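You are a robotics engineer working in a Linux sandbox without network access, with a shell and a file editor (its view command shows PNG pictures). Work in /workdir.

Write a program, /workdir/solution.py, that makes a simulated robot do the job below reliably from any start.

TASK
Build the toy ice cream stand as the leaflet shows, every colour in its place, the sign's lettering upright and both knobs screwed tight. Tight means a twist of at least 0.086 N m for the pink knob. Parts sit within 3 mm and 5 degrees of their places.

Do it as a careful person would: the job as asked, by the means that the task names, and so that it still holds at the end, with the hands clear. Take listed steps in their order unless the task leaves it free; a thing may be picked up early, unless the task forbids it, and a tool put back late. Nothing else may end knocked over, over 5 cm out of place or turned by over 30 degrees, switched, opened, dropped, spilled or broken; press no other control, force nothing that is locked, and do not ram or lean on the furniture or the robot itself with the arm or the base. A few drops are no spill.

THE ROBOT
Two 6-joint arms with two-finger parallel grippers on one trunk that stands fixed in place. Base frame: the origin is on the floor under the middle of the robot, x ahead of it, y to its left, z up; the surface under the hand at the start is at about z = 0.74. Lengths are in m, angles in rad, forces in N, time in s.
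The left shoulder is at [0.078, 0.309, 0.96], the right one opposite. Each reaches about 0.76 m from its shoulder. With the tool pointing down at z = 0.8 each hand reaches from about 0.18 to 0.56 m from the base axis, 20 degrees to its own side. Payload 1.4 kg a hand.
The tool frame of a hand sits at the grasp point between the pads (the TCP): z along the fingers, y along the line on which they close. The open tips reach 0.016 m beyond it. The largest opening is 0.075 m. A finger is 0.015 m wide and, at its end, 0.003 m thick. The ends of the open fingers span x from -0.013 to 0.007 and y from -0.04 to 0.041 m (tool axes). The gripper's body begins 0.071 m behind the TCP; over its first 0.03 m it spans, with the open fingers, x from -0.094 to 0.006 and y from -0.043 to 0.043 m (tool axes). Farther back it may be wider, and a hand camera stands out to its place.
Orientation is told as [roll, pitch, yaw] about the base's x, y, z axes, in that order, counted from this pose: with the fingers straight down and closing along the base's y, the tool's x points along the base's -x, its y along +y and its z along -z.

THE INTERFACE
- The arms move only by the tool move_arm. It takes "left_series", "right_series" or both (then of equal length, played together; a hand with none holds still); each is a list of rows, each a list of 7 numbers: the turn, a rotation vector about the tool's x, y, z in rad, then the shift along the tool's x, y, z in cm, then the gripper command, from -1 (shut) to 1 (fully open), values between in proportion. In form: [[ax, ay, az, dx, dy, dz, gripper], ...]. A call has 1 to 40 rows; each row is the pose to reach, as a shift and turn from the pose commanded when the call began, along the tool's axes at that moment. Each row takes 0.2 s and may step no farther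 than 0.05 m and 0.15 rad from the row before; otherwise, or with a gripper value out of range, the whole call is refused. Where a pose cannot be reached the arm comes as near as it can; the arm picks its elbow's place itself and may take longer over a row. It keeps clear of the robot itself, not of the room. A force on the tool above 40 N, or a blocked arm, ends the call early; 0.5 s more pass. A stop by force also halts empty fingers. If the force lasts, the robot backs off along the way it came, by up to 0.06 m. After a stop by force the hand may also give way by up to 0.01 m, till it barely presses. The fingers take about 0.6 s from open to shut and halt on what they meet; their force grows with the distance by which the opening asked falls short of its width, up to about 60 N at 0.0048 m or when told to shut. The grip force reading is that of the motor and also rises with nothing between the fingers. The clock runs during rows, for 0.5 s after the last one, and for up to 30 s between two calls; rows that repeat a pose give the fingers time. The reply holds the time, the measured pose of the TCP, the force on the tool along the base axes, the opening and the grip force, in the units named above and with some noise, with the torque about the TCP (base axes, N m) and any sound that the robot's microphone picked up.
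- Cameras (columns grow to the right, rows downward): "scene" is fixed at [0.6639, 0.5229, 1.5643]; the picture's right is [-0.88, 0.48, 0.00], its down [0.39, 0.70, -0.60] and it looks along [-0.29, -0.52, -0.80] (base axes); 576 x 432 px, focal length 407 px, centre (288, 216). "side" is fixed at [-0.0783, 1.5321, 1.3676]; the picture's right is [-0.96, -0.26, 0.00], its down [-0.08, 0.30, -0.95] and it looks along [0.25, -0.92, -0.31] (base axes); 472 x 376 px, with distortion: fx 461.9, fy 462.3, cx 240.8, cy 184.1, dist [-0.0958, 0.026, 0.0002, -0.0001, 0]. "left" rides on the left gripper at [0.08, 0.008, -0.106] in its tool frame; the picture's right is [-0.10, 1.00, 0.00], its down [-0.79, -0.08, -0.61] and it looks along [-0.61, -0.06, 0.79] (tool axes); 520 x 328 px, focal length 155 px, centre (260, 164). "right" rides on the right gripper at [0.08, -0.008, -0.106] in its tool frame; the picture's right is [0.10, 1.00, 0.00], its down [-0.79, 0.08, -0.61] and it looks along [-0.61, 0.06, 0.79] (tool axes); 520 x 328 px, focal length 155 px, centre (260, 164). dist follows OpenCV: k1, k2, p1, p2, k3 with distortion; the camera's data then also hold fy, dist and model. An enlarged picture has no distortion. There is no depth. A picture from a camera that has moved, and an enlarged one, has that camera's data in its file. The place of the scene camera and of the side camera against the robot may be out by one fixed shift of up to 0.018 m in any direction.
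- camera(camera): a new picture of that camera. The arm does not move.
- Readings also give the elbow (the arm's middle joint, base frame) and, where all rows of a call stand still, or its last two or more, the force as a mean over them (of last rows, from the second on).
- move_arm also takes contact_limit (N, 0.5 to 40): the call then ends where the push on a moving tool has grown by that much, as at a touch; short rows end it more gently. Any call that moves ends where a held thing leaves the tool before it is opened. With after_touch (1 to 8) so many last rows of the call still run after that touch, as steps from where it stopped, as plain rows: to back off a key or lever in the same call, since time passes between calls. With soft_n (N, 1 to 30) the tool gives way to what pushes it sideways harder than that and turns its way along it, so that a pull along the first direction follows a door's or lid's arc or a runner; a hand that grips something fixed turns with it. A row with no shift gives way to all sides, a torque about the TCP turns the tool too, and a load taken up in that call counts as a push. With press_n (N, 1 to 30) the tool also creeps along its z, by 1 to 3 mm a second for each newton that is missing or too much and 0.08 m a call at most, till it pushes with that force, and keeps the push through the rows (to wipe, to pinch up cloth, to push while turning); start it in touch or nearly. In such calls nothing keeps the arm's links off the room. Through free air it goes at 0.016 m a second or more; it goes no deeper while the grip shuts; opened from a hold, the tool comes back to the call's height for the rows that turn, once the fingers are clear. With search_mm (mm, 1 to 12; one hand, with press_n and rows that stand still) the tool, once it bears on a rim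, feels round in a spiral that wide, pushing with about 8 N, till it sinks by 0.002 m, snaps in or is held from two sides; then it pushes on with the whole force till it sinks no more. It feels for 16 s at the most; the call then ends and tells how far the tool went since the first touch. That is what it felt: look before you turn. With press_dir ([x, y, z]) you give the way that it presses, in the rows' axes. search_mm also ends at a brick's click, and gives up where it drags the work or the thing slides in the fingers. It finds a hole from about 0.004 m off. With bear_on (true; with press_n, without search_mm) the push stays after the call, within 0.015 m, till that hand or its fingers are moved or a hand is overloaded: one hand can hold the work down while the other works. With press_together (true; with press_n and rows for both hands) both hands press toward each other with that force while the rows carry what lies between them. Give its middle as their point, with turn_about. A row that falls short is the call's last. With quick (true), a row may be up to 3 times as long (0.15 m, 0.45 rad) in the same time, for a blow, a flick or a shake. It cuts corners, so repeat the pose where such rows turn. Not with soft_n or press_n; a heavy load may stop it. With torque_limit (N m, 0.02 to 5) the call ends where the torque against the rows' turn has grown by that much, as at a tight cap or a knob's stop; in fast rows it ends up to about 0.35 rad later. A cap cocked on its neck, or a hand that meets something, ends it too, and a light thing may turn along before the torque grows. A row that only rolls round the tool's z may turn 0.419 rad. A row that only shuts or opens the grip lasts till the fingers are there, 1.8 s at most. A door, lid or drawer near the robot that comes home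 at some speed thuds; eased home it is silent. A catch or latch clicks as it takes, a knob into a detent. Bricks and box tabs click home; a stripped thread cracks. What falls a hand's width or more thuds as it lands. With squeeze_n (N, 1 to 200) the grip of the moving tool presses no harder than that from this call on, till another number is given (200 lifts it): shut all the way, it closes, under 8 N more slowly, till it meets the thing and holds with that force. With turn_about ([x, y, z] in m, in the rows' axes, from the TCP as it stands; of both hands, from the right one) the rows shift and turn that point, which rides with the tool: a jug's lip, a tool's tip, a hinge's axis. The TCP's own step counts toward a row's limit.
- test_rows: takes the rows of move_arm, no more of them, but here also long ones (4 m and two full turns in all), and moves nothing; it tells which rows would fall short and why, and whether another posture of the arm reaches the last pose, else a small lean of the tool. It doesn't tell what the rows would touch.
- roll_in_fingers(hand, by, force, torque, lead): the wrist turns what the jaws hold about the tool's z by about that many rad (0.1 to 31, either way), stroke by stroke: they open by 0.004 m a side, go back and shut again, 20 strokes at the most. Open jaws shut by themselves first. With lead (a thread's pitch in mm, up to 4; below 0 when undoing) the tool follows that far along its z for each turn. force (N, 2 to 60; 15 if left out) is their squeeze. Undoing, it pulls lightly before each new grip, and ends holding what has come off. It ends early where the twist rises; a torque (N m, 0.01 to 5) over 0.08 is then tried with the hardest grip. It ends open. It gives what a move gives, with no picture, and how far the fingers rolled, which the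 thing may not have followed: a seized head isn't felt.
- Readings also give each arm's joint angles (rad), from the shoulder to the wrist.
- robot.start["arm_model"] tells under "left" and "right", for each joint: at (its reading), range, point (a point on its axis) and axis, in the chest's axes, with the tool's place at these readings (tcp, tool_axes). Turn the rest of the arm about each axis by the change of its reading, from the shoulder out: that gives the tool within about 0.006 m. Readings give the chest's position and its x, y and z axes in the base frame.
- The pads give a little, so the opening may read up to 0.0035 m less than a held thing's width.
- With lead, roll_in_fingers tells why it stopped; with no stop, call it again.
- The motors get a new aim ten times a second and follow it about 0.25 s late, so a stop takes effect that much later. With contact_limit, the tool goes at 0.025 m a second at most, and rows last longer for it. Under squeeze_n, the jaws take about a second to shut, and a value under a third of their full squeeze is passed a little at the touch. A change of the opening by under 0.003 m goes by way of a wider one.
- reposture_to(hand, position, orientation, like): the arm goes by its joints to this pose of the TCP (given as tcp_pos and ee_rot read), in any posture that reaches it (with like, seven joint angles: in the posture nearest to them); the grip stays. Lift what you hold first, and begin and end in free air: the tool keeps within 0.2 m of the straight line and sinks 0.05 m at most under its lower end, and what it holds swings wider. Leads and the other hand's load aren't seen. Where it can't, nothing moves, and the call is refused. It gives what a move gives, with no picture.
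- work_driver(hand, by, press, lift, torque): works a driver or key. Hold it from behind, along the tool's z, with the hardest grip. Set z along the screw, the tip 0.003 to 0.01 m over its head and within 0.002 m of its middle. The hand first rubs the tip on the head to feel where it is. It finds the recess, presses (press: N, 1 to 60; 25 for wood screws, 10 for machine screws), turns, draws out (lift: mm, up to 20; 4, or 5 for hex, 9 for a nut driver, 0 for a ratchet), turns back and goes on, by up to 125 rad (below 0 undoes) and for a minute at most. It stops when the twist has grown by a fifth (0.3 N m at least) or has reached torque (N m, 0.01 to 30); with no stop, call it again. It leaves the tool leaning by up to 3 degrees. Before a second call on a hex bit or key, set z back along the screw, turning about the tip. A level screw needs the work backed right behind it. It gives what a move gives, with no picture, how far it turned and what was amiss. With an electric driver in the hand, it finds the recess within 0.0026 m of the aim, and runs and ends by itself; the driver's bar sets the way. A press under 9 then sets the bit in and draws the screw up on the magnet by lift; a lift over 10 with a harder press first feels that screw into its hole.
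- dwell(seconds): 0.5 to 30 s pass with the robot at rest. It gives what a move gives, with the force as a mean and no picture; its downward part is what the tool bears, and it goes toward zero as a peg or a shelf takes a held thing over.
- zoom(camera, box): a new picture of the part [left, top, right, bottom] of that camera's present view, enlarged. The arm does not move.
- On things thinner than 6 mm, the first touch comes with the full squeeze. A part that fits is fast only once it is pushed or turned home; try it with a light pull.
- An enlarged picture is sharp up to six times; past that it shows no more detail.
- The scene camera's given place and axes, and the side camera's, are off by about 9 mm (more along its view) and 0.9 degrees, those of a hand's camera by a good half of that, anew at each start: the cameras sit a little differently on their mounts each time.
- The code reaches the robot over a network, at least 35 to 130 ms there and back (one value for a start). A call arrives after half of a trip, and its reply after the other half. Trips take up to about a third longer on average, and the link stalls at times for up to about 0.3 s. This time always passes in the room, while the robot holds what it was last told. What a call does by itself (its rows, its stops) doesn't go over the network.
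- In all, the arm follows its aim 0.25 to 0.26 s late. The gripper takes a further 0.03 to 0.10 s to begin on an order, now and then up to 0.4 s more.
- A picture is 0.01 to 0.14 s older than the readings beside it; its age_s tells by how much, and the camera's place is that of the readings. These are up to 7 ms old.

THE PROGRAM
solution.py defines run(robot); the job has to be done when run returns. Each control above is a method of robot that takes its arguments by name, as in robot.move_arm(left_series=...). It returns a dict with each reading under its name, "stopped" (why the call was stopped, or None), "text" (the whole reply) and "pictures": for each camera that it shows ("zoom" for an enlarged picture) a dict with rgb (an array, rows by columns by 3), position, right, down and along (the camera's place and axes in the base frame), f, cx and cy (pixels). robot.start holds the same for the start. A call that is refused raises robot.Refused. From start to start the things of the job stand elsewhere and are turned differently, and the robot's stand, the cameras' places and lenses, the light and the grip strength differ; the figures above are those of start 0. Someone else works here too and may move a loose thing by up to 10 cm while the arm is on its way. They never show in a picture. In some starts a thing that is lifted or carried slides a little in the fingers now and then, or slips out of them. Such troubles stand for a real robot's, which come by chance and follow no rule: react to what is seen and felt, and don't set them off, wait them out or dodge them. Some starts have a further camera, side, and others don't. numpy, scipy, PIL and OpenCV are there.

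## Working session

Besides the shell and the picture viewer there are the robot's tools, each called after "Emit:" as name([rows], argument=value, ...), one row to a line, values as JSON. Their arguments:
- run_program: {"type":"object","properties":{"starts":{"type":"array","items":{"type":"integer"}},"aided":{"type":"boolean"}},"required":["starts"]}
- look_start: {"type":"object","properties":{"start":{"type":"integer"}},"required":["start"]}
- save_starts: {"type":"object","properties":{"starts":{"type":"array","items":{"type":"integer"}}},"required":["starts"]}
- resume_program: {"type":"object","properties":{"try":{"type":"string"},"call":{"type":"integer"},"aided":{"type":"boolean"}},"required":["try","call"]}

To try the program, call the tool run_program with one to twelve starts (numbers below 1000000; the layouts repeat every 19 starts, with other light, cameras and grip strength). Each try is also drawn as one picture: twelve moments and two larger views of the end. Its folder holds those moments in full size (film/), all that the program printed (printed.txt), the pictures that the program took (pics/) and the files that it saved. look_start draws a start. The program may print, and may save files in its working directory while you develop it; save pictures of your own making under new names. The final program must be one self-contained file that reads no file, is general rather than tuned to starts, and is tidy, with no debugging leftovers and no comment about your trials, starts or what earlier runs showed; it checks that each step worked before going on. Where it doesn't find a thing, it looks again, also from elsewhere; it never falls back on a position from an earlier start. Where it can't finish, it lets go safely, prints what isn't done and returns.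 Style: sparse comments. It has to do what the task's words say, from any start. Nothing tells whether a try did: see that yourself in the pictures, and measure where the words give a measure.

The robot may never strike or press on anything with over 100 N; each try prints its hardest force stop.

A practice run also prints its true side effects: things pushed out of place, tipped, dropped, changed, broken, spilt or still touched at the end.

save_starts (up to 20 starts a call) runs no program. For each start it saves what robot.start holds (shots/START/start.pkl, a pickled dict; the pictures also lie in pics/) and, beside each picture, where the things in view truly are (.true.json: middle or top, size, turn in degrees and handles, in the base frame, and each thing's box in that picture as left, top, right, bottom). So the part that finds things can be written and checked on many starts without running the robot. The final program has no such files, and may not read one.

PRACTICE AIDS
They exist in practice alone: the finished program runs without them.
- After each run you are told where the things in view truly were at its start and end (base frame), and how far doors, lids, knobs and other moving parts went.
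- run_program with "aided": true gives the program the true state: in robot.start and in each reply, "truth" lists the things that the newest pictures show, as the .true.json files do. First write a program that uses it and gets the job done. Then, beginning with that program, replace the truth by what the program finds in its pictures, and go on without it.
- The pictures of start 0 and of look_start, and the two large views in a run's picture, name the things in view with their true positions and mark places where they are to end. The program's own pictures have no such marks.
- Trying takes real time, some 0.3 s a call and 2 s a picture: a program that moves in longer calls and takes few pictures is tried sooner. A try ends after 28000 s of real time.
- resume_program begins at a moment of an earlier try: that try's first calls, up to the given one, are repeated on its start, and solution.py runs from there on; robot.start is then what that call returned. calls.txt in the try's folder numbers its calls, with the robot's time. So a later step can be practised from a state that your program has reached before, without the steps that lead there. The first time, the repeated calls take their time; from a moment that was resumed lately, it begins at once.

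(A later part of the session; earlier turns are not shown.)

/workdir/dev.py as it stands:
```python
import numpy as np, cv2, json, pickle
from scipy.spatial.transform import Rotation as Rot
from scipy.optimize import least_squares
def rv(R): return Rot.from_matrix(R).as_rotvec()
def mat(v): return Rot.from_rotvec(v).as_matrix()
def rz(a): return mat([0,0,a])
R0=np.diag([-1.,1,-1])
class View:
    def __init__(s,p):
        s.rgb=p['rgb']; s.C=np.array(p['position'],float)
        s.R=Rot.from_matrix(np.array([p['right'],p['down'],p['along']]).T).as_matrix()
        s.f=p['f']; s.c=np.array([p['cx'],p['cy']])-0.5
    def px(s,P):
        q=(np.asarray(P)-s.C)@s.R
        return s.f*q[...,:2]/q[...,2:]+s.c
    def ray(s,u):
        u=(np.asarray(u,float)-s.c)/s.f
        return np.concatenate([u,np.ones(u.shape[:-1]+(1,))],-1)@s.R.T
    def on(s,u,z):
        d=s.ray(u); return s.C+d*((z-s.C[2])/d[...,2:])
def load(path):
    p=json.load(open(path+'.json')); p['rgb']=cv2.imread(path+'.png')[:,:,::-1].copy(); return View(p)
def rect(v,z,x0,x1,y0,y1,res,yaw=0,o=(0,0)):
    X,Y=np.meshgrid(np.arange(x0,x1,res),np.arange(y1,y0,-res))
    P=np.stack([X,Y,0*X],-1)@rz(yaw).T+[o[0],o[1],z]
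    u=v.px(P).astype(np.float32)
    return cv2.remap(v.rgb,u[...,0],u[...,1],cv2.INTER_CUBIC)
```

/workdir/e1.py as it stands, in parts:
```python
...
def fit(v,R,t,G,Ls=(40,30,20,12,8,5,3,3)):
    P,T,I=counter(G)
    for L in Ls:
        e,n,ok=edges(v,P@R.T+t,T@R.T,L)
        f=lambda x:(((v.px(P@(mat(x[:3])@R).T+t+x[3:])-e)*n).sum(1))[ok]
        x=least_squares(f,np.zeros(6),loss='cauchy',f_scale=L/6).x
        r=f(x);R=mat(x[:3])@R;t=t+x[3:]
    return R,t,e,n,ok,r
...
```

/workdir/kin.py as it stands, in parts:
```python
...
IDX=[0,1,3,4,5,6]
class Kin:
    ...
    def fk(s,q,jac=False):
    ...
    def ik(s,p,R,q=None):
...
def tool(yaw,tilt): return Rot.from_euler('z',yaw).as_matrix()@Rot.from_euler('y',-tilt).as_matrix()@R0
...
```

```bash
cd /workdir; cat > e2.py <<'E'
from e1 import *
from kin import Kin,IDX
G=np.array([.068,.07,-.0285,.0166,.118,.0445,.0098])
out={}
for run in sys.argv[1:]:
    st,L=pickle.load(open(f'runs/{run}/log.pkl','rb'))
    c=[t for t in st['truth'] if 'counter' in t['name']][0]
    Rc=rz(np.radians(c['yaw']));tc=np.array(c['centre'])+[0,0,.018]
    last=None;D=[]
    for n,k,r,cmd in L:
        if n=='move_arm': last=r
        if n=='zoom':
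            h=k['camera'];v=View(r['pictures']['zoom'])
            R,t,e,nn,ok,res=fit(v,Rc,tc,G,(50,40,30,20,12,8,5,3,3))
            D.append(dict(h=h,q=np.array(last[h+'_joint angles'])[IDX],p=np.array(last[h+'_tcp_pos']),Rt=Rot.from_euler('xyz',last[h+'_ee_rot']).as_matrix()@R0,C=v.C,Rv=v.R,R=R,t=t,n=ok.sum(),res=np.median(abs(res)),F=last[h+'_force']))
    out[run]=(st['arm_model'],Rc,tc,D)
    print([(d['n'],round(d['res'],2)) for d in D if d['res']>.3 or d['n']<130])
pickle.dump(out,open('cal.pkl','wb'))
E
python3 e2.py 004_start2 004_start8
cat > e3.py <<'E'
from dev import *
from kin import Kin
np.set_printoptions(linewidth=200,suppress=True,precision=2)
out=pickle.load(open('cal.pkl','rb'))
for run,(am,Rc,tc,D) in out.items():
  for h in('right','left'):
    K=Kin(am[h]);d=[x for x in D if x['h']==h]
    a=np.array([np.r_[(K.fk(x['q'])[0]-x['p'])*1e3,np.degrees(rv(K.fk(x['q'])[1]@x['Rt'].T))] for x in d])
    print(run,h,'fk vs reading',a.mean(0),a.std(0))
    a=np.array([np.r_[(x['C']-x['p'])@x['Rt']*1e3,np.degrees(rv(x['Rt'].T@x['Rv']))] for x in d]); print(' cam in tool',a.mean(0),a.std(0))
    for x in d:
        W=Rc@x['R'].T; x['Ct']=W@(x['C']-x['t'])+tc; x['Rvt']=W@x['Rv']; x['pt']=W@(x['p']-x['t'])+tc
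    if run[-1]=='2' and h=='right':
        for x in d: print(x['q'],(x['pt']-x['p'])*1e3,np.degrees(rv(x['Rvt']@x['Rv'].T)),x['n'],round(x['res'],2))
E
python3 e3.py
```

```text
[]
[(np.int64(234), np.float64(0.32))]
004_start2 right fk vs reading [-0.01  0.03 -0.03  0.01  0.    0.01] [0.3  0.23 0.34 0.06 0.06 0.06]
 cam in tool [  78.22   -7.39 -103.6   -30.6   -27.78   81.07] [0.24 0.28 0.21 0.06 0.05 0.04]
[0.81 0.29 1.5  1.03 1.67 0.3 ] [-12.46  -7.7    6.73] [0.08 0.97 1.47] 251 0.13
[ 0.63  0.56  1.5   0.8   1.34 -0.65] [ -5.51 -13.47   6.13] [0.14 0.48 1.53] 141 0.11
[ 0.64 -0.03  1.78  0.99  1.61  0.1 ] [-13.23  -7.54   6.78] [0.18 0.83 1.54] 250 0.13
[0.66 1.11 0.36 1.52 1.69 0.66] [-13.84  -1.86   9.07] [0.63 0.71 1.44] 196 0.14
[0.6  0.19 1.69 0.86 1.6  0.06] [-13.44  -6.73   6.22] [0.14 0.87 1.7 ] 229 0.17
[0.61 0.54 1.57 0.85 1.64 0.39] [-12.91  -3.68   8.93] [0.5  0.88 1.44] 248 0.15
[0.55 0.91 0.76 1.46 1.57 0.  ] [-9.91 -5.23 10.92] [0.83 0.78 1.19] 210 0.17
[ 0.52  0.93  0.85  1.36  1.57 -0.52] [-9.18 -9.05 12.15] [ 0.97 -0.04  1.13] 153 0.17
[ 0.93  0.5   1.24  1.29  1.55 -0.1 ] [ -6.34 -11.38   9.74] [0.09 1.37 1.29] 223 0.17
[0.83 0.74 1.29 0.99 1.63 0.43] [-11.61  -7.04   9.01] [0.43 1.06 1.43] 240 0.16
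[0.83 0.74 1.28 1.   1.62 0.43] [-12.16  -6.63   9.09] [0.41 1.06 1.49] 245 0.16
[0.82 0.75 1.26 1.   1.62 0.42] [-12.06  -6.65   9.22] [0.45 1.03 1.46] 240 0.16
[0.83 0.75 1.27 0.99 1.62 0.42] [-11.11  -7.33   8.83] [0.41 1.04 1.34] 241 0.17
[0.83 0.74 1.28 1.   1.62 0.43] [-10.49  -7.8    8.77] [0.4  1.   1.23] 244 0.16
[0.83 0.75 1.27 1.   1.62 0.43] [-10.71  -7.93   9.08] [0.42 1.01 1.23] 237 0.15
[0.84 0.75 1.25 1.01 1.62 0.44] [-10.59  -7.82   9.05] [0.43 1.01 1.24] 241 0.15
[0.84 0.75 1.26 1.   1.62 0.44] [-11.39  -7.29   9.  ] [0.41 1.04 1.32] 239 0.16
[0.83 0.75 1.28 1.   1.62 0.43] [-11.8   -6.53   8.95] [0.38 1.06 1.44] 243 0.16
[0.83 0.74 1.28 1.   1.62 0.43] [-11.85  -6.42   9.24] [0.4  1.04 1.43] 246 0.18
[0.83 0.74 1.27 1.02 1.62 0.43] [-12.03  -6.41   8.86] [0.36 1.   1.43] 234 0.16
[0.83 0.74 1.28 1.01 1.62 0.43] [-11.89  -6.87   9.11] [0.4  1.02 1.42] 240 0.17
[0.83 0.74 1.28 1.   1.62 0.43] [-12.2   -6.91   9.1 ] [0.42 1.04 1.44] 240 0.16
[ 0.77  0.35  1.85  0.76  1.55 -0.13] [ -8.37 -10.17   9.45] [0.21 1.15 1.39] 237 0.15
[ 0.73  0.3   1.96  0.46  1.42 -0.33] [ -7.78 -13.61   5.24] [-0.04  0.88  1.7 ] 181 0.16
[0.87 0.81 1.13 0.93 1.68 0.39] [-11.36  -9.19   6.6 ] [-0.04  1.2   1.4 ] 172 0.12
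[0.55 0.77 1.17 0.96 1.61 0.15] [-13.19  -5.78   8.32] [0.38 0.58 1.32] 184 0.14
[ 0.42  0.68  1.39  0.72  1.32 -0.58] [ -9.33 -12.12   6.8 ] [0.24 0.12 1.53] 179 0.21
[ 0.8   0.25  1.7   0.85  1.54 -0.08] [ -9.38 -11.71   6.58] [0.02 1.   1.57] 221 0.18
[ 0.65  0.13  1.59  1.03  1.48 -0.2 ] [ -9.8  -11.16   6.59] [0.04 0.94 1.46] 221 0.17
[ 0.84  0.41  1.81  0.89  1.57 -0.17] [ -5.51 -10.7   11.18] [0.43 1.3  1.01] 219 0.14
[ 0.78  0.57  1.03  1.45  1.54 -0.32] [-7.62 -9.94  9.62] [0.29 1.01 1.29] 209 0.13
[ 0.61  0.07  2.01  0.71  1.51 -0.17] [-10.68  -9.83   7.66] [0.25 0.87 1.6 ] 246 0.14
[0.58 0.17 1.76 0.75 1.65 0.16] [-14.55  -5.45   5.44] [0.07 0.79 1.8 ] 233 0.14
[0.72 0.43 1.44 1.19 1.58 0.09] [-9.5  -7.68 10.66] [0.5 1.1 1.1] 251 0.12
[ 0.5   0.61  1.24  1.08  1.51 -0.28] [-10.54  -8.5    8.88] [0.48 0.81 1.42] 210 0.18
[ 0.68  0.78  0.98  1.27  1.56 -0.04] [-9.72 -8.59  9.15] [0.48 1.09 1.27] 210 0.16
[ 0.6   0.13  1.9   0.71  1.38 -0.41] [ -8.56 -12.34   6.11] [0.06 0.73 1.62] 210 0.15
[ 0.73  0.12  2.15  0.47  1.54 -0.08] [ -9.46 -11.81   6.66] [0.07 0.88 1.46] 242 0.15
004_start2 left fk vs reading [-0.05 -0.09  0.16 -0.   -0.01 -0.01] [0.28 0.26 0.3  0.05 0.07 0.06]
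 cam in tool [  78.65    7.23 -105.91  -28.51  -31.38   91.8 ] [0.25 0.47 0.24 0.04 0.06 0.05]
004_start8 right fk vs reading [-0.09  0.08 -0.01  0.    0.03  0.02] [0.22 0.27 0.25 0.05 0.06 0.06]
 cam in tool [  79.42   -7.9  -105.27  -30.59  -27.67   81.07] [0.27 0.3  0.23 0.06 0.05 0.05]
004_start8 left fk vs reading [-0.06  0.03 -0.07  0.01  0.02  0.01] [0.28 0.31 0.35 0.05 0.07 0.06]
 cam in tool [  79.2     6.75 -106.14  -28.46  -31.33   91.72] [0.36 0.21 0.19 0.04 0.04 0.03]
```

```bash
cd /workdir; cat > e3.py <<'E'
from dev import *
from kin import Kin
np.set_printoptions(linewidth=200,suppress=True,precision=2)
out=pickle.load(open('cal.pkl','rb'))
def grav(K,q):
    p,R,J=K.fk(q,True); m=R@[-.044,0,-.14]
    A=J[3:].T; return np.array([-(J[:3,i]+np.cross(A[i],m))[2] for i in range(6)])
for run,(am,Rc,tc,D) in out.items():
  for h in('right','left'):
    K=Kin(am[h]);d=[x for x in D if x['h']==h]
    prev=None;play=np.zeros(6)
    for x in d:
        W=Rc@x['R'].T; x['Ct']=W@(x['C']-x['t'])+tc; x['Rvt']=W@x['Rv']
        x['g']=grav(K,x['q'])
        if prev is not None: play=np.clip(play+(x['q']-prev)/0.002,-1,1)
        x['b']=play; prev=x['q']
    cC=np.mean([(x['C']-x['p'])@x['Rt'] for x in d],0); cR=Rot.from_matrix([x['Rt'].T@x['Rv'] for x in d]).mean().as_matrix()
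    def F(z,use,pri=True):
        z=z*use;o=[]
        for x in d:
            dq=z[:6]+z[15:21]*x['g']*3+z[21:27]*x['b']+z[27:33]*(x['q']-K.at)
            p0,R0_=K.fk(x['q']); p,R=K.fk(x['q']+dq)
            dR=R@R0_.T
            C=dR@(x['C']-p0)+p+R@z[6:9]; Rv=dR@x['Rv']@mat(z[9:12])
            C=rz(z[14])@(C-tc)+tc+[z[12],z[13],0]; Rv=rz(z[14])@Rv
            E=Rv@x['Rvt'].T
            o.append(np.r_[(E@(tc-x['Ct'])+C-tc)*1e3,np.degrees(rv(E))*3])
        o=np.array(o)
        return np.r_[o.ravel(),z[:12]*10,z[12:14]*1000,z[14]*50,z[15:]*10] if pri else o
    print(run,h)
    for nm,ix in(('off+mount',range(15)),('+grav',range(21)),('+play',[*range(15),*range(21,27)]),('+grav+play',range(27)),('+scale',range(33))):
        use=np.zeros(33);use[list(ix)]=1
        z=least_squares(lambda z:np.r_[F(z,use),z*1e-3],np.zeros(33)).x*use
        print(' ',nm,F(z,use,False).std(0)/[1,1,1,3,3,3])
        if nm in('off+mount','+grav+play'): print('     off',np.degrees(z[:6]),'mount',z[6:9]*1e3,np.degrees(z[9:12]),'g',np.degrees(z[15:21]),'b',np.degrees(z[21:27]))
E
python3 e3.py
```

```text
004_start2 right
  off+mount [0.59 0.64 0.46 0.11 0.24 0.1 ]
     off [-0.35  0.13  0.12  0.28 -0.88 -0.95] mount [  8.64  -0.25 -11.77] [-0.04  0.4   0.05] g [0. 0. 0. 0. 0. 0.] b [0. 0. 0. 0. 0. 0.]
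  +grav [0.5  0.64 0.42 0.1  0.24 0.1 ]
  +play [0.49 0.49 0.42 0.1  0.23 0.08]
  +grav+play [0.42 0.51 0.4  0.09 0.23 0.08]
     off [-0.41 -0.4   0.48  0.39 -0.94 -0.91] mount [  8.87  -0.12 -10.3 ] [-0.05  0.4  -0.04] g [-0.    0.29 -0.53  2.    4.41 -0.01] b [-0.09 -0.03 -0.02 -0.   -0.04 -0.01]
  +scale [0.41 0.4  0.39 0.07 0.21 0.09]
004_start2 left
  off+mount [0.81 1.26 1.   0.25 0.2  0.12]
     off [-1.55  0.88  0.21  2.   -0.4   2.6 ] mount [5.47 6.46 1.47] [ 0.33 -1.67  2.41] g [0. 0. 0. 0. 0. 0.] b [0. 0. 0. 0. 0. 0.]
  +grav [0.82 1.18 0.98 0.23 0.22 0.12]
  +play [0.66 0.99 0.97 0.25 0.19 0.09]
  +grav+play [0.69 0.91 0.94 0.22 0.2  0.09]
     off [-1.57  0.19 -0.26  1.97 -0.48  2.16] mount [3.65 5.3  2.48] [ 0.45 -1.41  2.17] g [-0.    0.41  0.78 -0.1   3.46  0.04] b [-0.15 -0.02  0.04  0.04  0.   -0.09]
  +scale [0.6  0.68 0.94 0.24 0.16 0.19]
004_start8 right
  off+mount [2.41 1.89 2.36 0.41 0.57 0.19]
     off [-0.87 -1.46  2.38 -1.4  -1.6   0.7 ] mount [ 2.8  11.21 -6.1 ] [ 1.02 -1.24  2.45] g [0. 0. 0. 0. 0. 0.] b [0. 0. 0. 0. 0. 0.]
  +grav [2.24 1.65 2.32 0.44 0.57 0.17]
  +play [2.39 1.84 2.34 0.41 0.56 0.18]
  +grav+play [2.22 1.62 2.29 0.44 0.56 0.17]
     off [-0.77 -2.48  1.17 -2.14 -1.52  0.91] mount [ 1.78 10.05 -8.86] [ 1.44 -1.03  2.42] g [ -0.     0.56   2.77  -5.91 -12.13  -0.01] b [-0.05 -0.01  0.05 -0.02  0.03  0.01]
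  +scale [2.24 1.49 2.03 0.38 0.51 0.18]
004_start8 left
  off+mount [1.04 1.18 0.62 0.15 0.1  0.12]
     off [-1.75  0.11  0.16  2.14 -2.21  2.37] mount [1.77 5.65 3.42] [-0.42 -2.64  3.43] g [0. 0. 0. 0. 0. 0.] b [0. 0. 0. 0. 0. 0.]
  +grav [0.96 1.08 0.58 0.15 0.1  0.11]
  +play [0.73 0.79 0.58 0.15 0.09 0.08]
  +grav+play [0.63 0.76 0.53 0.15 0.1  0.08]
     off [-1.83 -0.46 -0.08  2.04 -2.32  1.22] mount [0.26 2.98 5.4 ] [-0.31 -1.96  2.6 ] g [-0.    0.24  0.41  1.6   3.31 -0.01] b [-0.17  0.04 -0.   -0.01  0.   -0.04]
  +scale [0.39 0.56 0.58 0.16 0.12 0.16]
```

```bash
cd /workdir; cat > e4.py <<'E'
from dev import *
from kin import Kin
np.set_printoptions(linewidth=220,suppress=True,precision=2)
out=pickle.load(open('cal.pkl','rb'))
def fk(K,q,E):
    R=np.eye(3);t=np.zeros(3)
    for i in range(6):
        Re=mat(E[i,:3]); t=t+R@(K.pt[i]-Re@K.pt[i]+E[i,3:]*.2);R=R@Re
        Ri=mat(K.ax[i]*(q[i]-K.at[i]))
        t=t+R@(K.pt[i]-Ri@K.pt[i]);R=R@Ri
    Re=mat(E[6,:3]); t=t+R@(K.tcp-Re@K.tcp+E[6,3:]*.2);R=R@Re
    return R@K.tcp+t+K.c,R@K.R
for run,(am,Rc,tc,D) in out.items():
  for h in('right','left'):
    K=Kin(am[h]);d=[x for x in D if x['h']==h]
    prev=None;play=np.zeros(6)
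    for x in d:
        W=Rc@x['R'].T; x['Ct']=W@(x['C']-x['t'])+tc; x['Rvt']=W@x['Rv']; x['pt']=W@(x['p']-x['t'])+tc
        if prev is not None: play=np.clip(play+(x['q']-prev)/0.002,-1,1)
        x['b']=play; prev=x['q']; x['f0']=K.fk(x['q'])
    def F(z,pri=True):
        o=[]
        for x in d:
            p0,R0_=x['f0']; p,R=fk(K,x['q']+z[42:48]*x['b']+z[48:54]*(x['q']-K.at),z[:42].reshape(7,6))
            dR=R@R0_.T
            C=dR@(x['C']-p0)+p; Rv=dR@x['Rv']
            E=Rv@x['Rvt'].T
            o.append(np.r_[(E@(tc-x['Ct'])+C-tc)*1e3,np.degrees(rv(E))*3])
        o=np.array(o)
        return np.r_[o.ravel(),z*10] if pri else o/[1,1,1,3,3,3]
    z=least_squares(F,np.zeros(54),loss='soft_l1',max_nfev=12).x
    r=F(z,False)
    print(run,h,r.std(0),np.median(abs(r),0)*1.48)
    print(np.degrees(z[:42].reshape(7,6)[:,:3]).ravel(),np.degrees(z[42:]))
    if run[-1]=='8' and h=='right':
        for x,e in zip(d,r): print(x['q'],(x['pt']-x['p'])*1e3,np.degrees(rv(x['Rvt']@x['Rv'].T)),e,x['n'],round(x['res'],2))
E
python3 e4.py
```

```text
004_start2 right [0.3  0.31 0.22 0.06 0.15 0.06] [0.28 0.23 0.23 0.04 0.08 0.06]
[-0.6  -0.19 -0.05  0.1   0.55 -0.06 -0.01 -0.33 -0.22  0.02 -0.06 -0.03  0.76 -0.09  0.31  0.7   0.34  0.47  0.22  0.11  0.51] [-0.09 -0.01 -0.01 -0.01 -0.04 -0.02  0.2  -0.78 -0.52 -0.51 -0.26 -0.1 ]
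004_start2 left [0.38 0.35 0.39 0.09 0.13 0.09] [0.22 0.36 0.44 0.06 0.07 0.04]
[ 0.02 -1.18  0.19  0.87  1.07  0.2   0.49  0.59  0.08  0.63  0.81  0.16  0.55  0.93  0.12 -0.46 -0.05 -0.09  0.23  0.4  -0.06] [-0.11 -0.03  0.    0.   -0.05 -0.02  0.3  -0.27 -0.16 -0.28 -0.68  0.23]
004_start8 right [2.61 2.29 2.33 0.43 0.55 0.15] [0.71 1.   0.43 0.28 0.18 0.18]
[-0.22 -0.34 -0.26 -0.04 -0.09 -0.26  0.39  0.39 -0.07  0.16  0.04 -0.54  0.56  0.09 -0.83  0.53  0.1  -1.3   0.89  0.58 -1.05] [-0.04  0.01  0.04  0.01  0.01  0.06  0.07  0.28  0.14 -0.11 -0.32 -0.1 ]
[ 0.51  1.09  0.38  1.42  1.45 -0.44] [-8.69 -2.69 10.76] [ 2.35  0.5  -3.92] [-6.42 -1.86 -5.38 -0.79  1.87 -0.04] 149 0.17
[0.56 0.83 0.86 1.21 1.7  0.49] [-9.22  3.74  3.05] [ 2.48  1.66 -3.93] [ 0.71 -1.08  0.39  0.05 -0.15 -0.1 ] 201 0.17
[0.8  0.29 1.49 1.04 1.67 0.3 ] [-13.43   2.53   2.03] [ 1.72  2.53 -3.6 ] [ 0.61 -1.24  0.56  0.28 -0.08  0.08] 256 0.2
[ 0.63  0.57  1.5   0.79  1.35 -0.65] [-12.69  -7.51   2.58] [ 1.07  2.34 -3.49] [-0.01  1.    0.23 -0.4   0.36 -0.18] 178 0.21
[ 0.65 -0.03  1.78  0.98  1.62  0.11] [-14.28   2.28   3.68] [ 2.35  2.35 -3.25] [-0.84 -0.68 -1.74  0.04  0.07 -0.02] 256 0.21
[0.66 1.12 0.37 1.54 1.68 0.67] [ 0.28 11.02 19.1 ] [ 4.34 -1.26 -4.11] [-14.49 -13.2  -12.63  -2.06   2.73  -0.14] 250 0.22
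[0.6  0.18 1.74 0.83 1.6  0.06] [-14.54   2.16   3.38] [ 2.21  2.36 -3.18] [ 0.5  -1.13 -0.7   0.04 -0.05 -0.08] 256 0.19
[0.61 0.54 1.57 0.85 1.65 0.4 ] [-9.91  3.45  4.45] [ 2.17  1.78 -4.02] [-0.79 -1.87 -0.06 -0.13 -0.11 -0.11] 245 0.2
[ 0.63  0.21  1.75  0.76  1.21 -0.67] [-13.69  -7.42   2.31] [ 0.97  2.89 -2.92] [ 1.06  0.96  0.04 -0.2   0.12 -0.21] 157 0.16
[ 0.55  0.91  0.76  1.46  1.57 -0.01] [-10.58   2.69   5.08] [ 1.21  1.78 -4.56] [ 0.4  -0.12  0.09  0.2  -0.11 -0.04] 231 0.19
[ 0.55  0.92  0.73  1.46  1.57 -0.01] [-10.2    2.53   5.28] [ 1.24  1.84 -4.6 ] [ 0.18  0.06 -0.13  0.19 -0.16  0.01] 228 0.18
[ 0.54  0.95  0.69  1.48  1.57 -0.01] [-10.15   2.68   5.21] [ 1.28  1.87 -4.54] [ 0.39 -0.28 -0.11  0.14 -0.2  -0.  ] 225 0.17
[ 0.54  0.94  0.73  1.47  1.57 -0.01] [-9.67  1.73  5.  ] [ 1.19  1.81 -4.76] [-0.35  0.35  0.06  0.16 -0.14  0.14] 227 0.2
[ 0.55  0.92  0.76  1.46  1.57 -0.01] [-9.28  1.23  4.9 ] [ 1.23  1.89 -4.85] [-0.51  0.67  0.19  0.14 -0.21  0.15] 224 0.18
[ 0.55  0.92  0.75  1.46  1.57 -0.01] [-9.81  1.2   5.02] [ 1.18  1.72 -4.82] [-0.23  0.96  0.18  0.24 -0.05  0.14] 227 0.19
[ 0.56  0.93  0.72  1.47  1.57 -0.  ] [-9.61  1.24  5.  ] [ 1.21  1.77 -4.84] [-0.22  0.87  0.12  0.21 -0.09  0.16] 227 0.21
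[ 0.55  0.93  0.74  1.47  1.57 -0.  ] [-9.84  1.82  5.19] [ 1.18  1.84 -4.76] [-0.19  0.4  -0.21  0.19 -0.14  0.11] 231 0.15
[ 0.55  0.92  0.77  1.45  1.57 -0.01] [-10.91   2.83   5.14] [ 1.21  1.75 -4.61] [ 0.46 -0.48 -0.1   0.16 -0.06  0.09] 225 0.16
[ 0.55  0.92  0.75  1.47  1.57 -0.01] [-10.27   2.84   4.83] [ 1.22  1.87 -4.62] [ 0.45 -0.25  0.49  0.19 -0.22  0.1 ] 235 0.2
[ 0.55  0.92  0.73  1.48  1.57 -0.01] [-10.25   2.59   4.84] [ 1.31  1.78 -4.61] [ 0.17 -0.16  0.34  0.11 -0.11  0.1 ] 229 0.18
[ 0.55  0.92  0.74  1.47  1.57 -0.01] [-10.04   2.49   4.96] [ 1.21  1.87 -4.65] [-0.08  0.04  0.08  0.18 -0.18  0.14] 233 0.19
[ 0.55  0.92  0.76  1.46  1.57 -0.01] [-10.27   2.63   5.19] [ 1.13  1.82 -4.64] [-0.01 -0.04 -0.1   0.25 -0.13  0.15] 232 0.19
[ 0.52  0.93  0.85  1.36  1.57 -0.52] [-11.77  -3.35   3.95] [ 1.48  1.49 -4.49] [-0.72  0.38 -0.13 -0.62  0.32 -0.06] 229 0.24
[0.58 0.59 1.06 1.25 1.76 0.65] [-8.5   5.97  3.28] [ 2.8   1.46 -3.84] [-0.3  -2.14  0.13 -0.03 -0.16 -0.03] 249 0.22
[ 0.58  0.79  1.18  0.87  1.34 -0.64] [-12.96  -8.01   2.34] [ 1.36  2.32 -3.5 ] [ 1.64  1.05  0.83 -0.51  0.37 -0.27] 158 0.16
[ 0.93  0.5   1.25  1.29  1.56 -0.09] [-14.33  -2.43   2.1 ] [ 0.27  2.24 -4.22] [ 0.81  0.29  0.64  0.36  0.23 -0.13] 236 0.18
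[0.83 0.73 1.28 0.99 1.62 0.43] [-11.18   1.16   2.85] [ 1.27  2.04 -4.05] [ 0.24 -1.3   0.78  0.08 -0.01 -0.21] 231 0.21
[ 0.76  0.35  1.86  0.76  1.55 -0.13] [-13.48  -2.69   4.07] [ 1.16  2.32 -3.95] [-0.77 -0.11 -0.46 -0.2   0.04  0.03] 238 0.24
[ 0.72  0.3   1.96  0.46  1.42 -0.33] [-13.79  -6.17   2.58] [ 1.24  2.97 -3.05] [ 0.09  0.71 -0.13 -0.22 -0.06 -0.13] 227 0.24
[0.87 0.81 1.14 0.93 1.68 0.38] [-10.56  -2.02  -0.42] [ 1.58  2.29 -3.81] [ 0.27  0.17  2.76  0.05  0.05 -0.16] 224 0.25
[0.55 0.78 1.14 0.98 1.61 0.16] [-10.71   0.68   3.9 ] [ 2.09  1.86 -3.97] [-0.19  0.24  0.05 -0.02 -0.01  0.06] 231 0.18
[ 0.43  0.68  1.38  0.73  1.32 -0.58] [-13.15  -5.83   3.53] [ 2.05  2.31 -3.2 ] [ 0.97  1.19 -0.48 -0.65  0.25 -0.32] 217 0.25
[ 0.8   0.25  1.69  0.86  1.53 -0.08] [-14.21  -2.67   2.8 ] [ 1.23  2.79 -3.52] [ 0.3  -0.07 -0.34  0.12  0.03 -0.09] 252 0.23
[ 0.65  0.13  1.58  1.04  1.48 -0.2 ] [-15.27  -0.54   4.19] [ 1.63  2.62 -3.24] [ 0.57  0.87 -1.27  0.2   0.06  0.02] 253 0.18
[ 0.83  0.41  1.81  0.88  1.56 -0.18] [-12.53  -3.88   4.83] [ 0.61  2.04 -4.63] [-1.44  0.77 -0.75 -0.17  0.08  0.17] 201 0.25
[ 0.96  0.29  1.89  0.41  1.51 -0.11] [-12.47  -7.81  -2.82] [ 0.82  2.99 -2.62] [-1.24  0.23  2.46  0.04  0.35 -0.32] 150 0.24
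[ 0.78  0.57  1.03  1.46  1.54 -0.32] [-14.2   -1.81   3.62] [ 0.6   2.09 -4.35] [0.74 1.37 0.16 0.25 0.18 0.15] 250 0.17
[0.68 0.66 1.29 0.83 1.57 0.  ] [-13.31  -1.57   1.92] [ 1.8   2.5  -3.32] [ 0.87 -0.44  0.51 -0.01  0.05 -0.31] 198 0.21
004_start8 left [0.33 0.35 0.25 0.04 0.08 0.05] [0.3  0.27 0.18 0.03 0.06 0.04]
[-0.01 -0.85  0.43  0.43  0.21  0.42  0.2   0.47 -0.03  0.56  0.97  0.01 -0.55  1.44  0.08 -1.07  0.56 -0.9  -0.09 -0.21 -1.04] [-0.12 -0.01  0.   -0.   -0.04 -0.01  0.09  0.15 -0.17 -0.31 -0.34  0.07]
```

```bash
cd /workdir; python3 - <<'E'
import pickle,numpy as np
np.set_printoptions(linewidth=220,suppress=True,precision=4)
from kin import *
s=pickle.load(open('shots/0/start.pkl','rb'))
for h in('right','left'):
    K=Kin(s['arm_model'][h])
    R=np.eye(3);t=np.zeros(3);q=np.zeros(6)
    for i in range(6):
        print(i,R@K.pt[i]+t,R@K.ax[i])
        Ri=Rot.from_rotvec(K.ax[i]*(q[i]-K.at[i])).as_matrix()
        t=t+R@(K.pt[i]-Ri@K.pt[i]);R=R@Ri
    print(K.fk(q))
E
cat > e5.py <<'E'
from kin import *
import json
s=pickle.load(open('shots/0/start.pkl','rb'))
K={h:Kin(s['arm_model'][h]) for h in('right','left')}
def ok(h,p,R):
    k=K[h];sg=1 if h=='left' else -1
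    a=np.arctan2(p[1]-.3*sg,p[0]-.06)
    q0=np.array([-sg*a,.5,1.3,1,1.57,0.])
    q,e=k.ik(p,R,q0)
    return e<1e-4 and q[2]>.5 and (q-k.rng[:,0]).min()>.05 and (k.rng[:,1]-q).min()>.05
for i in range(19):
    t=json.load(open(f'shots/{i}/pics/000_scene.true.json'))['things']
    c=[x for x in t if 'counter' in x['name']][0]
    a=np.radians(c['yaw']);u=np.array([np.cos(a),np.sin(a),0]);v=np.array([-u[1],u[0],0])
    o=np.r_[c['centre'][:2],0]+.0445*v
    res=[]
    for h in K:
        for d in(1,-1):
            yaw=np.arctan2(d*u[1],d*u[0])
            for off in(0,.04,.08):
                f=[tl for tl in(0,10,20,30,40,50,60) if all(ok(h,o-d*u*off+[0,0,z],tool(yaw,np.radians(tl))) for z in(.94,1.0))]
                if f: res.append(f'{h[0]}{d:+d} {off}:{f[0]}')
    kn=[]
    for sx in(-1,1):
        p=o+sx*.118*u;b=[]
        for h in K:
            sg=1 if h=='left' else -1; a0=np.arctan2(p[1]-.3*sg,p[0]-.06)
            f=[tl for tl in(0,10,20,30,40,50,60) if all(ok(h,p+[0,0,z],tool(a0+da,np.radians(tl))) for z in(.965,.995) for da in(-.5,0,.5))]
            if f:b.append(f'{h[0]}{f[0]}')
        kn.append(b)
    print(i,c['yaw'],res,kn)
E
python3 e5.py
```

```text
0 [ 0.06   -0.3    -0.0409] [0. 0. 1.]
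1 [ 0.08   -0.2999  0.    ] [-0.  1.  0.]
2 [ 0.08   -0.3     0.2641] [-0.  1. -0.]
3 [ 0.02   -0.2999  0.5091] [-0.  1. -0.]
4 [-0.0195 -0.3     0.5831] [1.     0.     0.0001]
5 [ 0.0201 -0.2648  0.583 ] [0.0001 1.     0.0001]
(array([ 0.0641, -0.1338,  1.5431]), array([[ 1.    ,  0.0002,  0.0001],
       [-0.0001,  0.0001,  1.    ],
       [ 0.0002, -1.    ,  0.0001]]))
0 [ 0.06    0.3    -0.0409] [ 0.  0. -1.]
1 [0.08 0.3  0.  ] [0.0001 1.     0.    ]
2 [0.08  0.3   0.264] [ 0.0001  1.     -0.    ]
3 [0.0199 0.3    0.509 ] [ 0.0001  1.     -0.    ]
4 [-0.0196  0.3     0.583 ] [-1.      0.0001 -0.    ]
5 [0.0199 0.2647 0.583 ] [0.0001 1.     0.    ]
(array([0.0639, 0.1337, 1.543 ]), array([[ 1.    ,  0.    , -0.0001],
       [-0.0001, -0.    , -1.    ],
       [-0.    ,  1.    , -0.    ]]))
0 -86.0 ['r-1 0:20', 'r-1 0.04:20', 'r-1 0.08:20', 'l+1 0:20', 'l+1 0.04:20', 'l+1 0.08:10'] [['r40', 'l10'], ['r10', 'l40']]
1 -91.0 ['r-1 0:40', 'r-1 0.04:40', 'r-1 0.08:40', 'l+1 0:50', 'l+1 0.04:50', 'l+1 0.08:40'] [['r40', 'l30'], ['r20', 'l60']]
2 -87.0 ['r-1 0:30', 'r-1 0.04:30', 'r-1 0.08:30', 'l+1 0:40', 'l+1 0.04:30', 'l+1 0.08:30'] [['r30', 'l20'], ['r10', 'l60']]
3 -86.0 ['r-1 0:30', 'r-1 0.04:30', 'r-1 0.08:30', 'l+1 0:40', 'l+1 0.04:30', 'l+1 0.08:30'] [['r40', 'l20'], ['r10', 'l60']]
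4 -6.0 ['r+1 0:50', 'r+1 0.04:40', 'r+1 0.08:40', 'l+1 0:20', 'l+1 0.04:20', 'l+1 0.08:10'] [['r20', 'l10'], ['r60', 'l50']]
5 -90.0 ['r-1 0:50', 'r-1 0.04:50', 'r-1 0.08:60', 'l+1 0:60', 'l+1 0.04:60', 'l+1 0.08:50'] [['r40', 'l30'], ['r20']]
6 91.0 ['r+1 0:10', 'r+1 0.04:10', 'r+1 0.08:10', 'l-1 0:20', 'l-1 0.04:10', 'l-1 0.08:10'] [['r0', 'l30'], ['r30', 'l0']]
7 -95.0 ['r-1 0:20', 'r-1 0.04:20', 'r-1 0.08:20', 'l+1 0:50', 'l+1 0.04:50', 'l+1 0.08:40'] [['r30', 'l30'], ['r10', 'l60']]
8 -88.0 ['r-1 0:40', 'r-1 0.04:40', 'r-1 0.08:40', 'l+1 0:50', 'l+1 0.04:40', 'l+1 0.08:40'] [['r40', 'l20'], ['r20', 'l60']]
9 -87.0 ['r-1 0:30', 'r-1 0.04:30', 'r-1 0.08:30', 'l+1 0:40', 'l+1 0.04:30', 'l+1 0.08:30'] [['r40', 'l20'], ['r20', 'l60']]
10 6.0 ['r+1 0:50', 'r+1 0.04:40', 'r+1 0.08:30', 'l+1 0:20', 'l+1 0.04:10', 'l+1 0.08:10'] [['r20', 'l10'], ['l40']]
11 56.0 ['r+1 0:30', 'r+1 0.04:20', 'r+1 0.08:10'] [['r10', 'l30'], ['r50', 'l30']]
12 -89.0 ['r-1 0:40', 'r-1 0.04:50', 'l+1 0:60', 'l+1 0.04:60', 'l+1 0.08:50'] [['r40', 'l40'], ['r20']]
13 10.0 ['r+1 0:30', 'r+1 0.04:20', 'r+1 0.08:20', 'l+1 0:20', 'l+1 0.04:20', 'l+1 0.08:10'] [['r10', 'l10'], ['r50', 'l40']]
14 -104.0 ['r-1 0:40', 'r-1 0.04:30', 'r-1 0.08:30'] [['r50', 'l40'], ['r20', 'l60']]
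15 -98.0 ['r-1 0:20', 'r-1 0.04:20', 'r-1 0.08:10', 'l+1 0:60', 'l+1 0.04:50', 'l+1 0.08:50'] [['r30', 'l30'], ['r10', 'l60']]
16 -90.0 ['r-1 0:50', 'r-1 0.04:50', 'r-1 0.08:40', 'l+1 0:50', 'l+1 0.04:40', 'l+1 0.08:40'] [['r60', 'l20'], ['r20', 'l50']]
17 -99.0 ['r-1 0:10', 'r-1 0.04:10', 'r-1 0.08:10', 'l+1 0:40', 'l+1 0.04:40', 'l+1 0.08:30'] [['r20', 'l20'], ['r0', 'l60']]
18 -88.0 ['r+1 0:0', 'r-1 0:10', 'r-1 0.04:10', 'r-1 0.08:0', 'l+1 0:40', 'l+1 0.04:30', 'l+1 0.08:20'] [['r20', 'l20'], ['r10', 'l60']]
```

```bash
cd /workdir; cat > e6.py <<'E'
from dev import *
from kin import Kin
np.set_printoptions(linewidth=220,suppress=True,precision=2)
out=pickle.load(open('cal.pkl','rb'))
def skew(v): return np.array([[0,-v[2],v[1]],[v[2],0,-v[0]],[-v[1],v[0],0]])
def frames(K,q):
    R=np.eye(3);t=np.zeros(3);F=[]
    for i in range(6):
        F.append((R@K.pt[i]+t+K.c,R.copy(),R@K.ax[i]))
        Ri=mat(K.ax[i]*(q[i]-K.at[i]));t=t+R@(K.pt[i]-Ri@K.pt[i]);R=R@Ri
    return F,R@K.tcp+t+K.c,R@K.R
rng=np.random.default_rng(0);NF=40;Wf=rng.normal(size=(NF,6));Bf=rng.uniform(0,6.28,NF)
def phi(K,x,H):
    q=x['q'];F,p,R=frames(K,q);c=[]
    for i,(o,Rl,a) in enumerate(F):
        j=np.r_[np.cross(a,p-o),a][:,None]
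        c+=[np.r_[-skew(p-o)@Rl,Rl]*H[0],np.r_[Rl,0*Rl]*H[1],j*H[2],j*H[3]*(q[i]-[.6,.5,1.4,1,1.57,0][i]),j*x['b'][i]*(.002 if i==0 else H[4])]
    c+=[np.r_[R,0*R]*H[5],np.r_[0*R,R]*H[6],np.r_[np.eye(3),0*R]*.01]
    f=np.cos(Wf@q/H[7]+Bf)*np.sqrt(2/NF)
    c.append(np.kron(np.diag([H[8]]*3+[H[9]]*3),f))
    return np.hstack(c)
sets=[]
for run,(am,Rc,tc,D) in out.items():
  for h in('right','left'):
    K=Kin(am[h]);d=[x for x in D if x['h']==h]
    prev=None;play=np.zeros(6)
    for x in d:
        W=Rc@x['R'].T; x['y']=np.r_[W@(x['p']-x['t'])+tc-x['p'],rv(W)]
        if prev is not None: play=np.clip(play+(x['q']-prev)/0.002,-1,1)
        x['b']=play; prev=x['q']
    sets.append((K,[x for i,x in enumerate(d) if x['q'][2]>.55 and not(10<=i<22 and i%4)]))
def nll(l,show=False):
    H=np.exp(l);tot=0
    for K,d in sets:
        A=np.vstack([phi(K,x,H) for x in d]);y=np.concatenate([x['y'] for x in d])
        S=A@A.T+np.diag(np.tile([H[10]]*3+[H[11]]*3,len(d))**2)
        Si=np.linalg.inv(S);a=Si@y;tot+=y@a+np.linalg.slogdet(S)[1]
        if show:
            loo=np.array([np.linalg.solve(Si[6*i:6*i+6,6*i:6*i+6],a[6*i:6*i+6]) for i in range(len(d))])
            n=6*5;e=(y[n:]-S[n:,:n]@np.linalg.solve(S[:n,:n],y[:n])).reshape(-1,6)
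            sc=np.array([1e3]*3+[57.3]*3)
            print(len(d),'loo',np.sqrt((loo**2).mean(0))*sc,'from5',np.sqrt((e**2).mean(0))*sc)
    return tot
from scipy.optimize import minimize
l0=np.log([.005,.002,.02,.005,.0005,.005,.02,1,.0005,.002,.0003,.001])
nll(l0,True)
r=minimize(nll,l0,method='L-BFGS-B',options=dict(maxfun=200))
np.set_printoptions(precision=4);print(np.exp(r.x));np.set_printoptions(precision=2);nll(r.x,True)
E
time python3 e6.py
```

```text
28 loo [0.68 0.41 0.41 0.1  0.2  0.09] from5 [0.83 1.07 0.86 0.16 0.28 0.11]
29 loo [0.54 0.44 0.66 0.12 0.13 0.09] from5 [1.2  0.99 0.89 0.22 0.31 0.15]
27 loo [0.54 0.53 0.54 0.11 0.11 0.1 ] from5 [1.26 1.21 0.99 0.17 0.24 0.2 ]
29 loo [0.73 0.67 0.34 0.05 0.13 0.09] from5 [1.27 1.79 0.71 0.15 0.18 0.29]
[0.0069 0.0013 0.0228 0.0011 0.0002 0.0055 0.0053 1.0733 0.0005 0.0043 0.0004 0.0015]
28 loo [0.64 0.38 0.39 0.1  0.19 0.1 ] from5 [0.92 1.23 0.58 0.18 0.24 0.11]
29 loo [0.53 0.42 0.65 0.12 0.13 0.1 ] from5 [1.23 0.97 0.89 0.16 0.26 0.15]
27 loo [0.57 0.54 0.54 0.12 0.11 0.09] from5 [1.38 0.94 0.93 0.21 0.16 0.21]
29 loo [0.68 0.66 0.37 0.06 0.13 0.1 ] from5 [1.36 1.24 0.52 0.14 0.15 0.24]
real	0m38.389s
user	1m13.795s
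sys	0m0.705s
```

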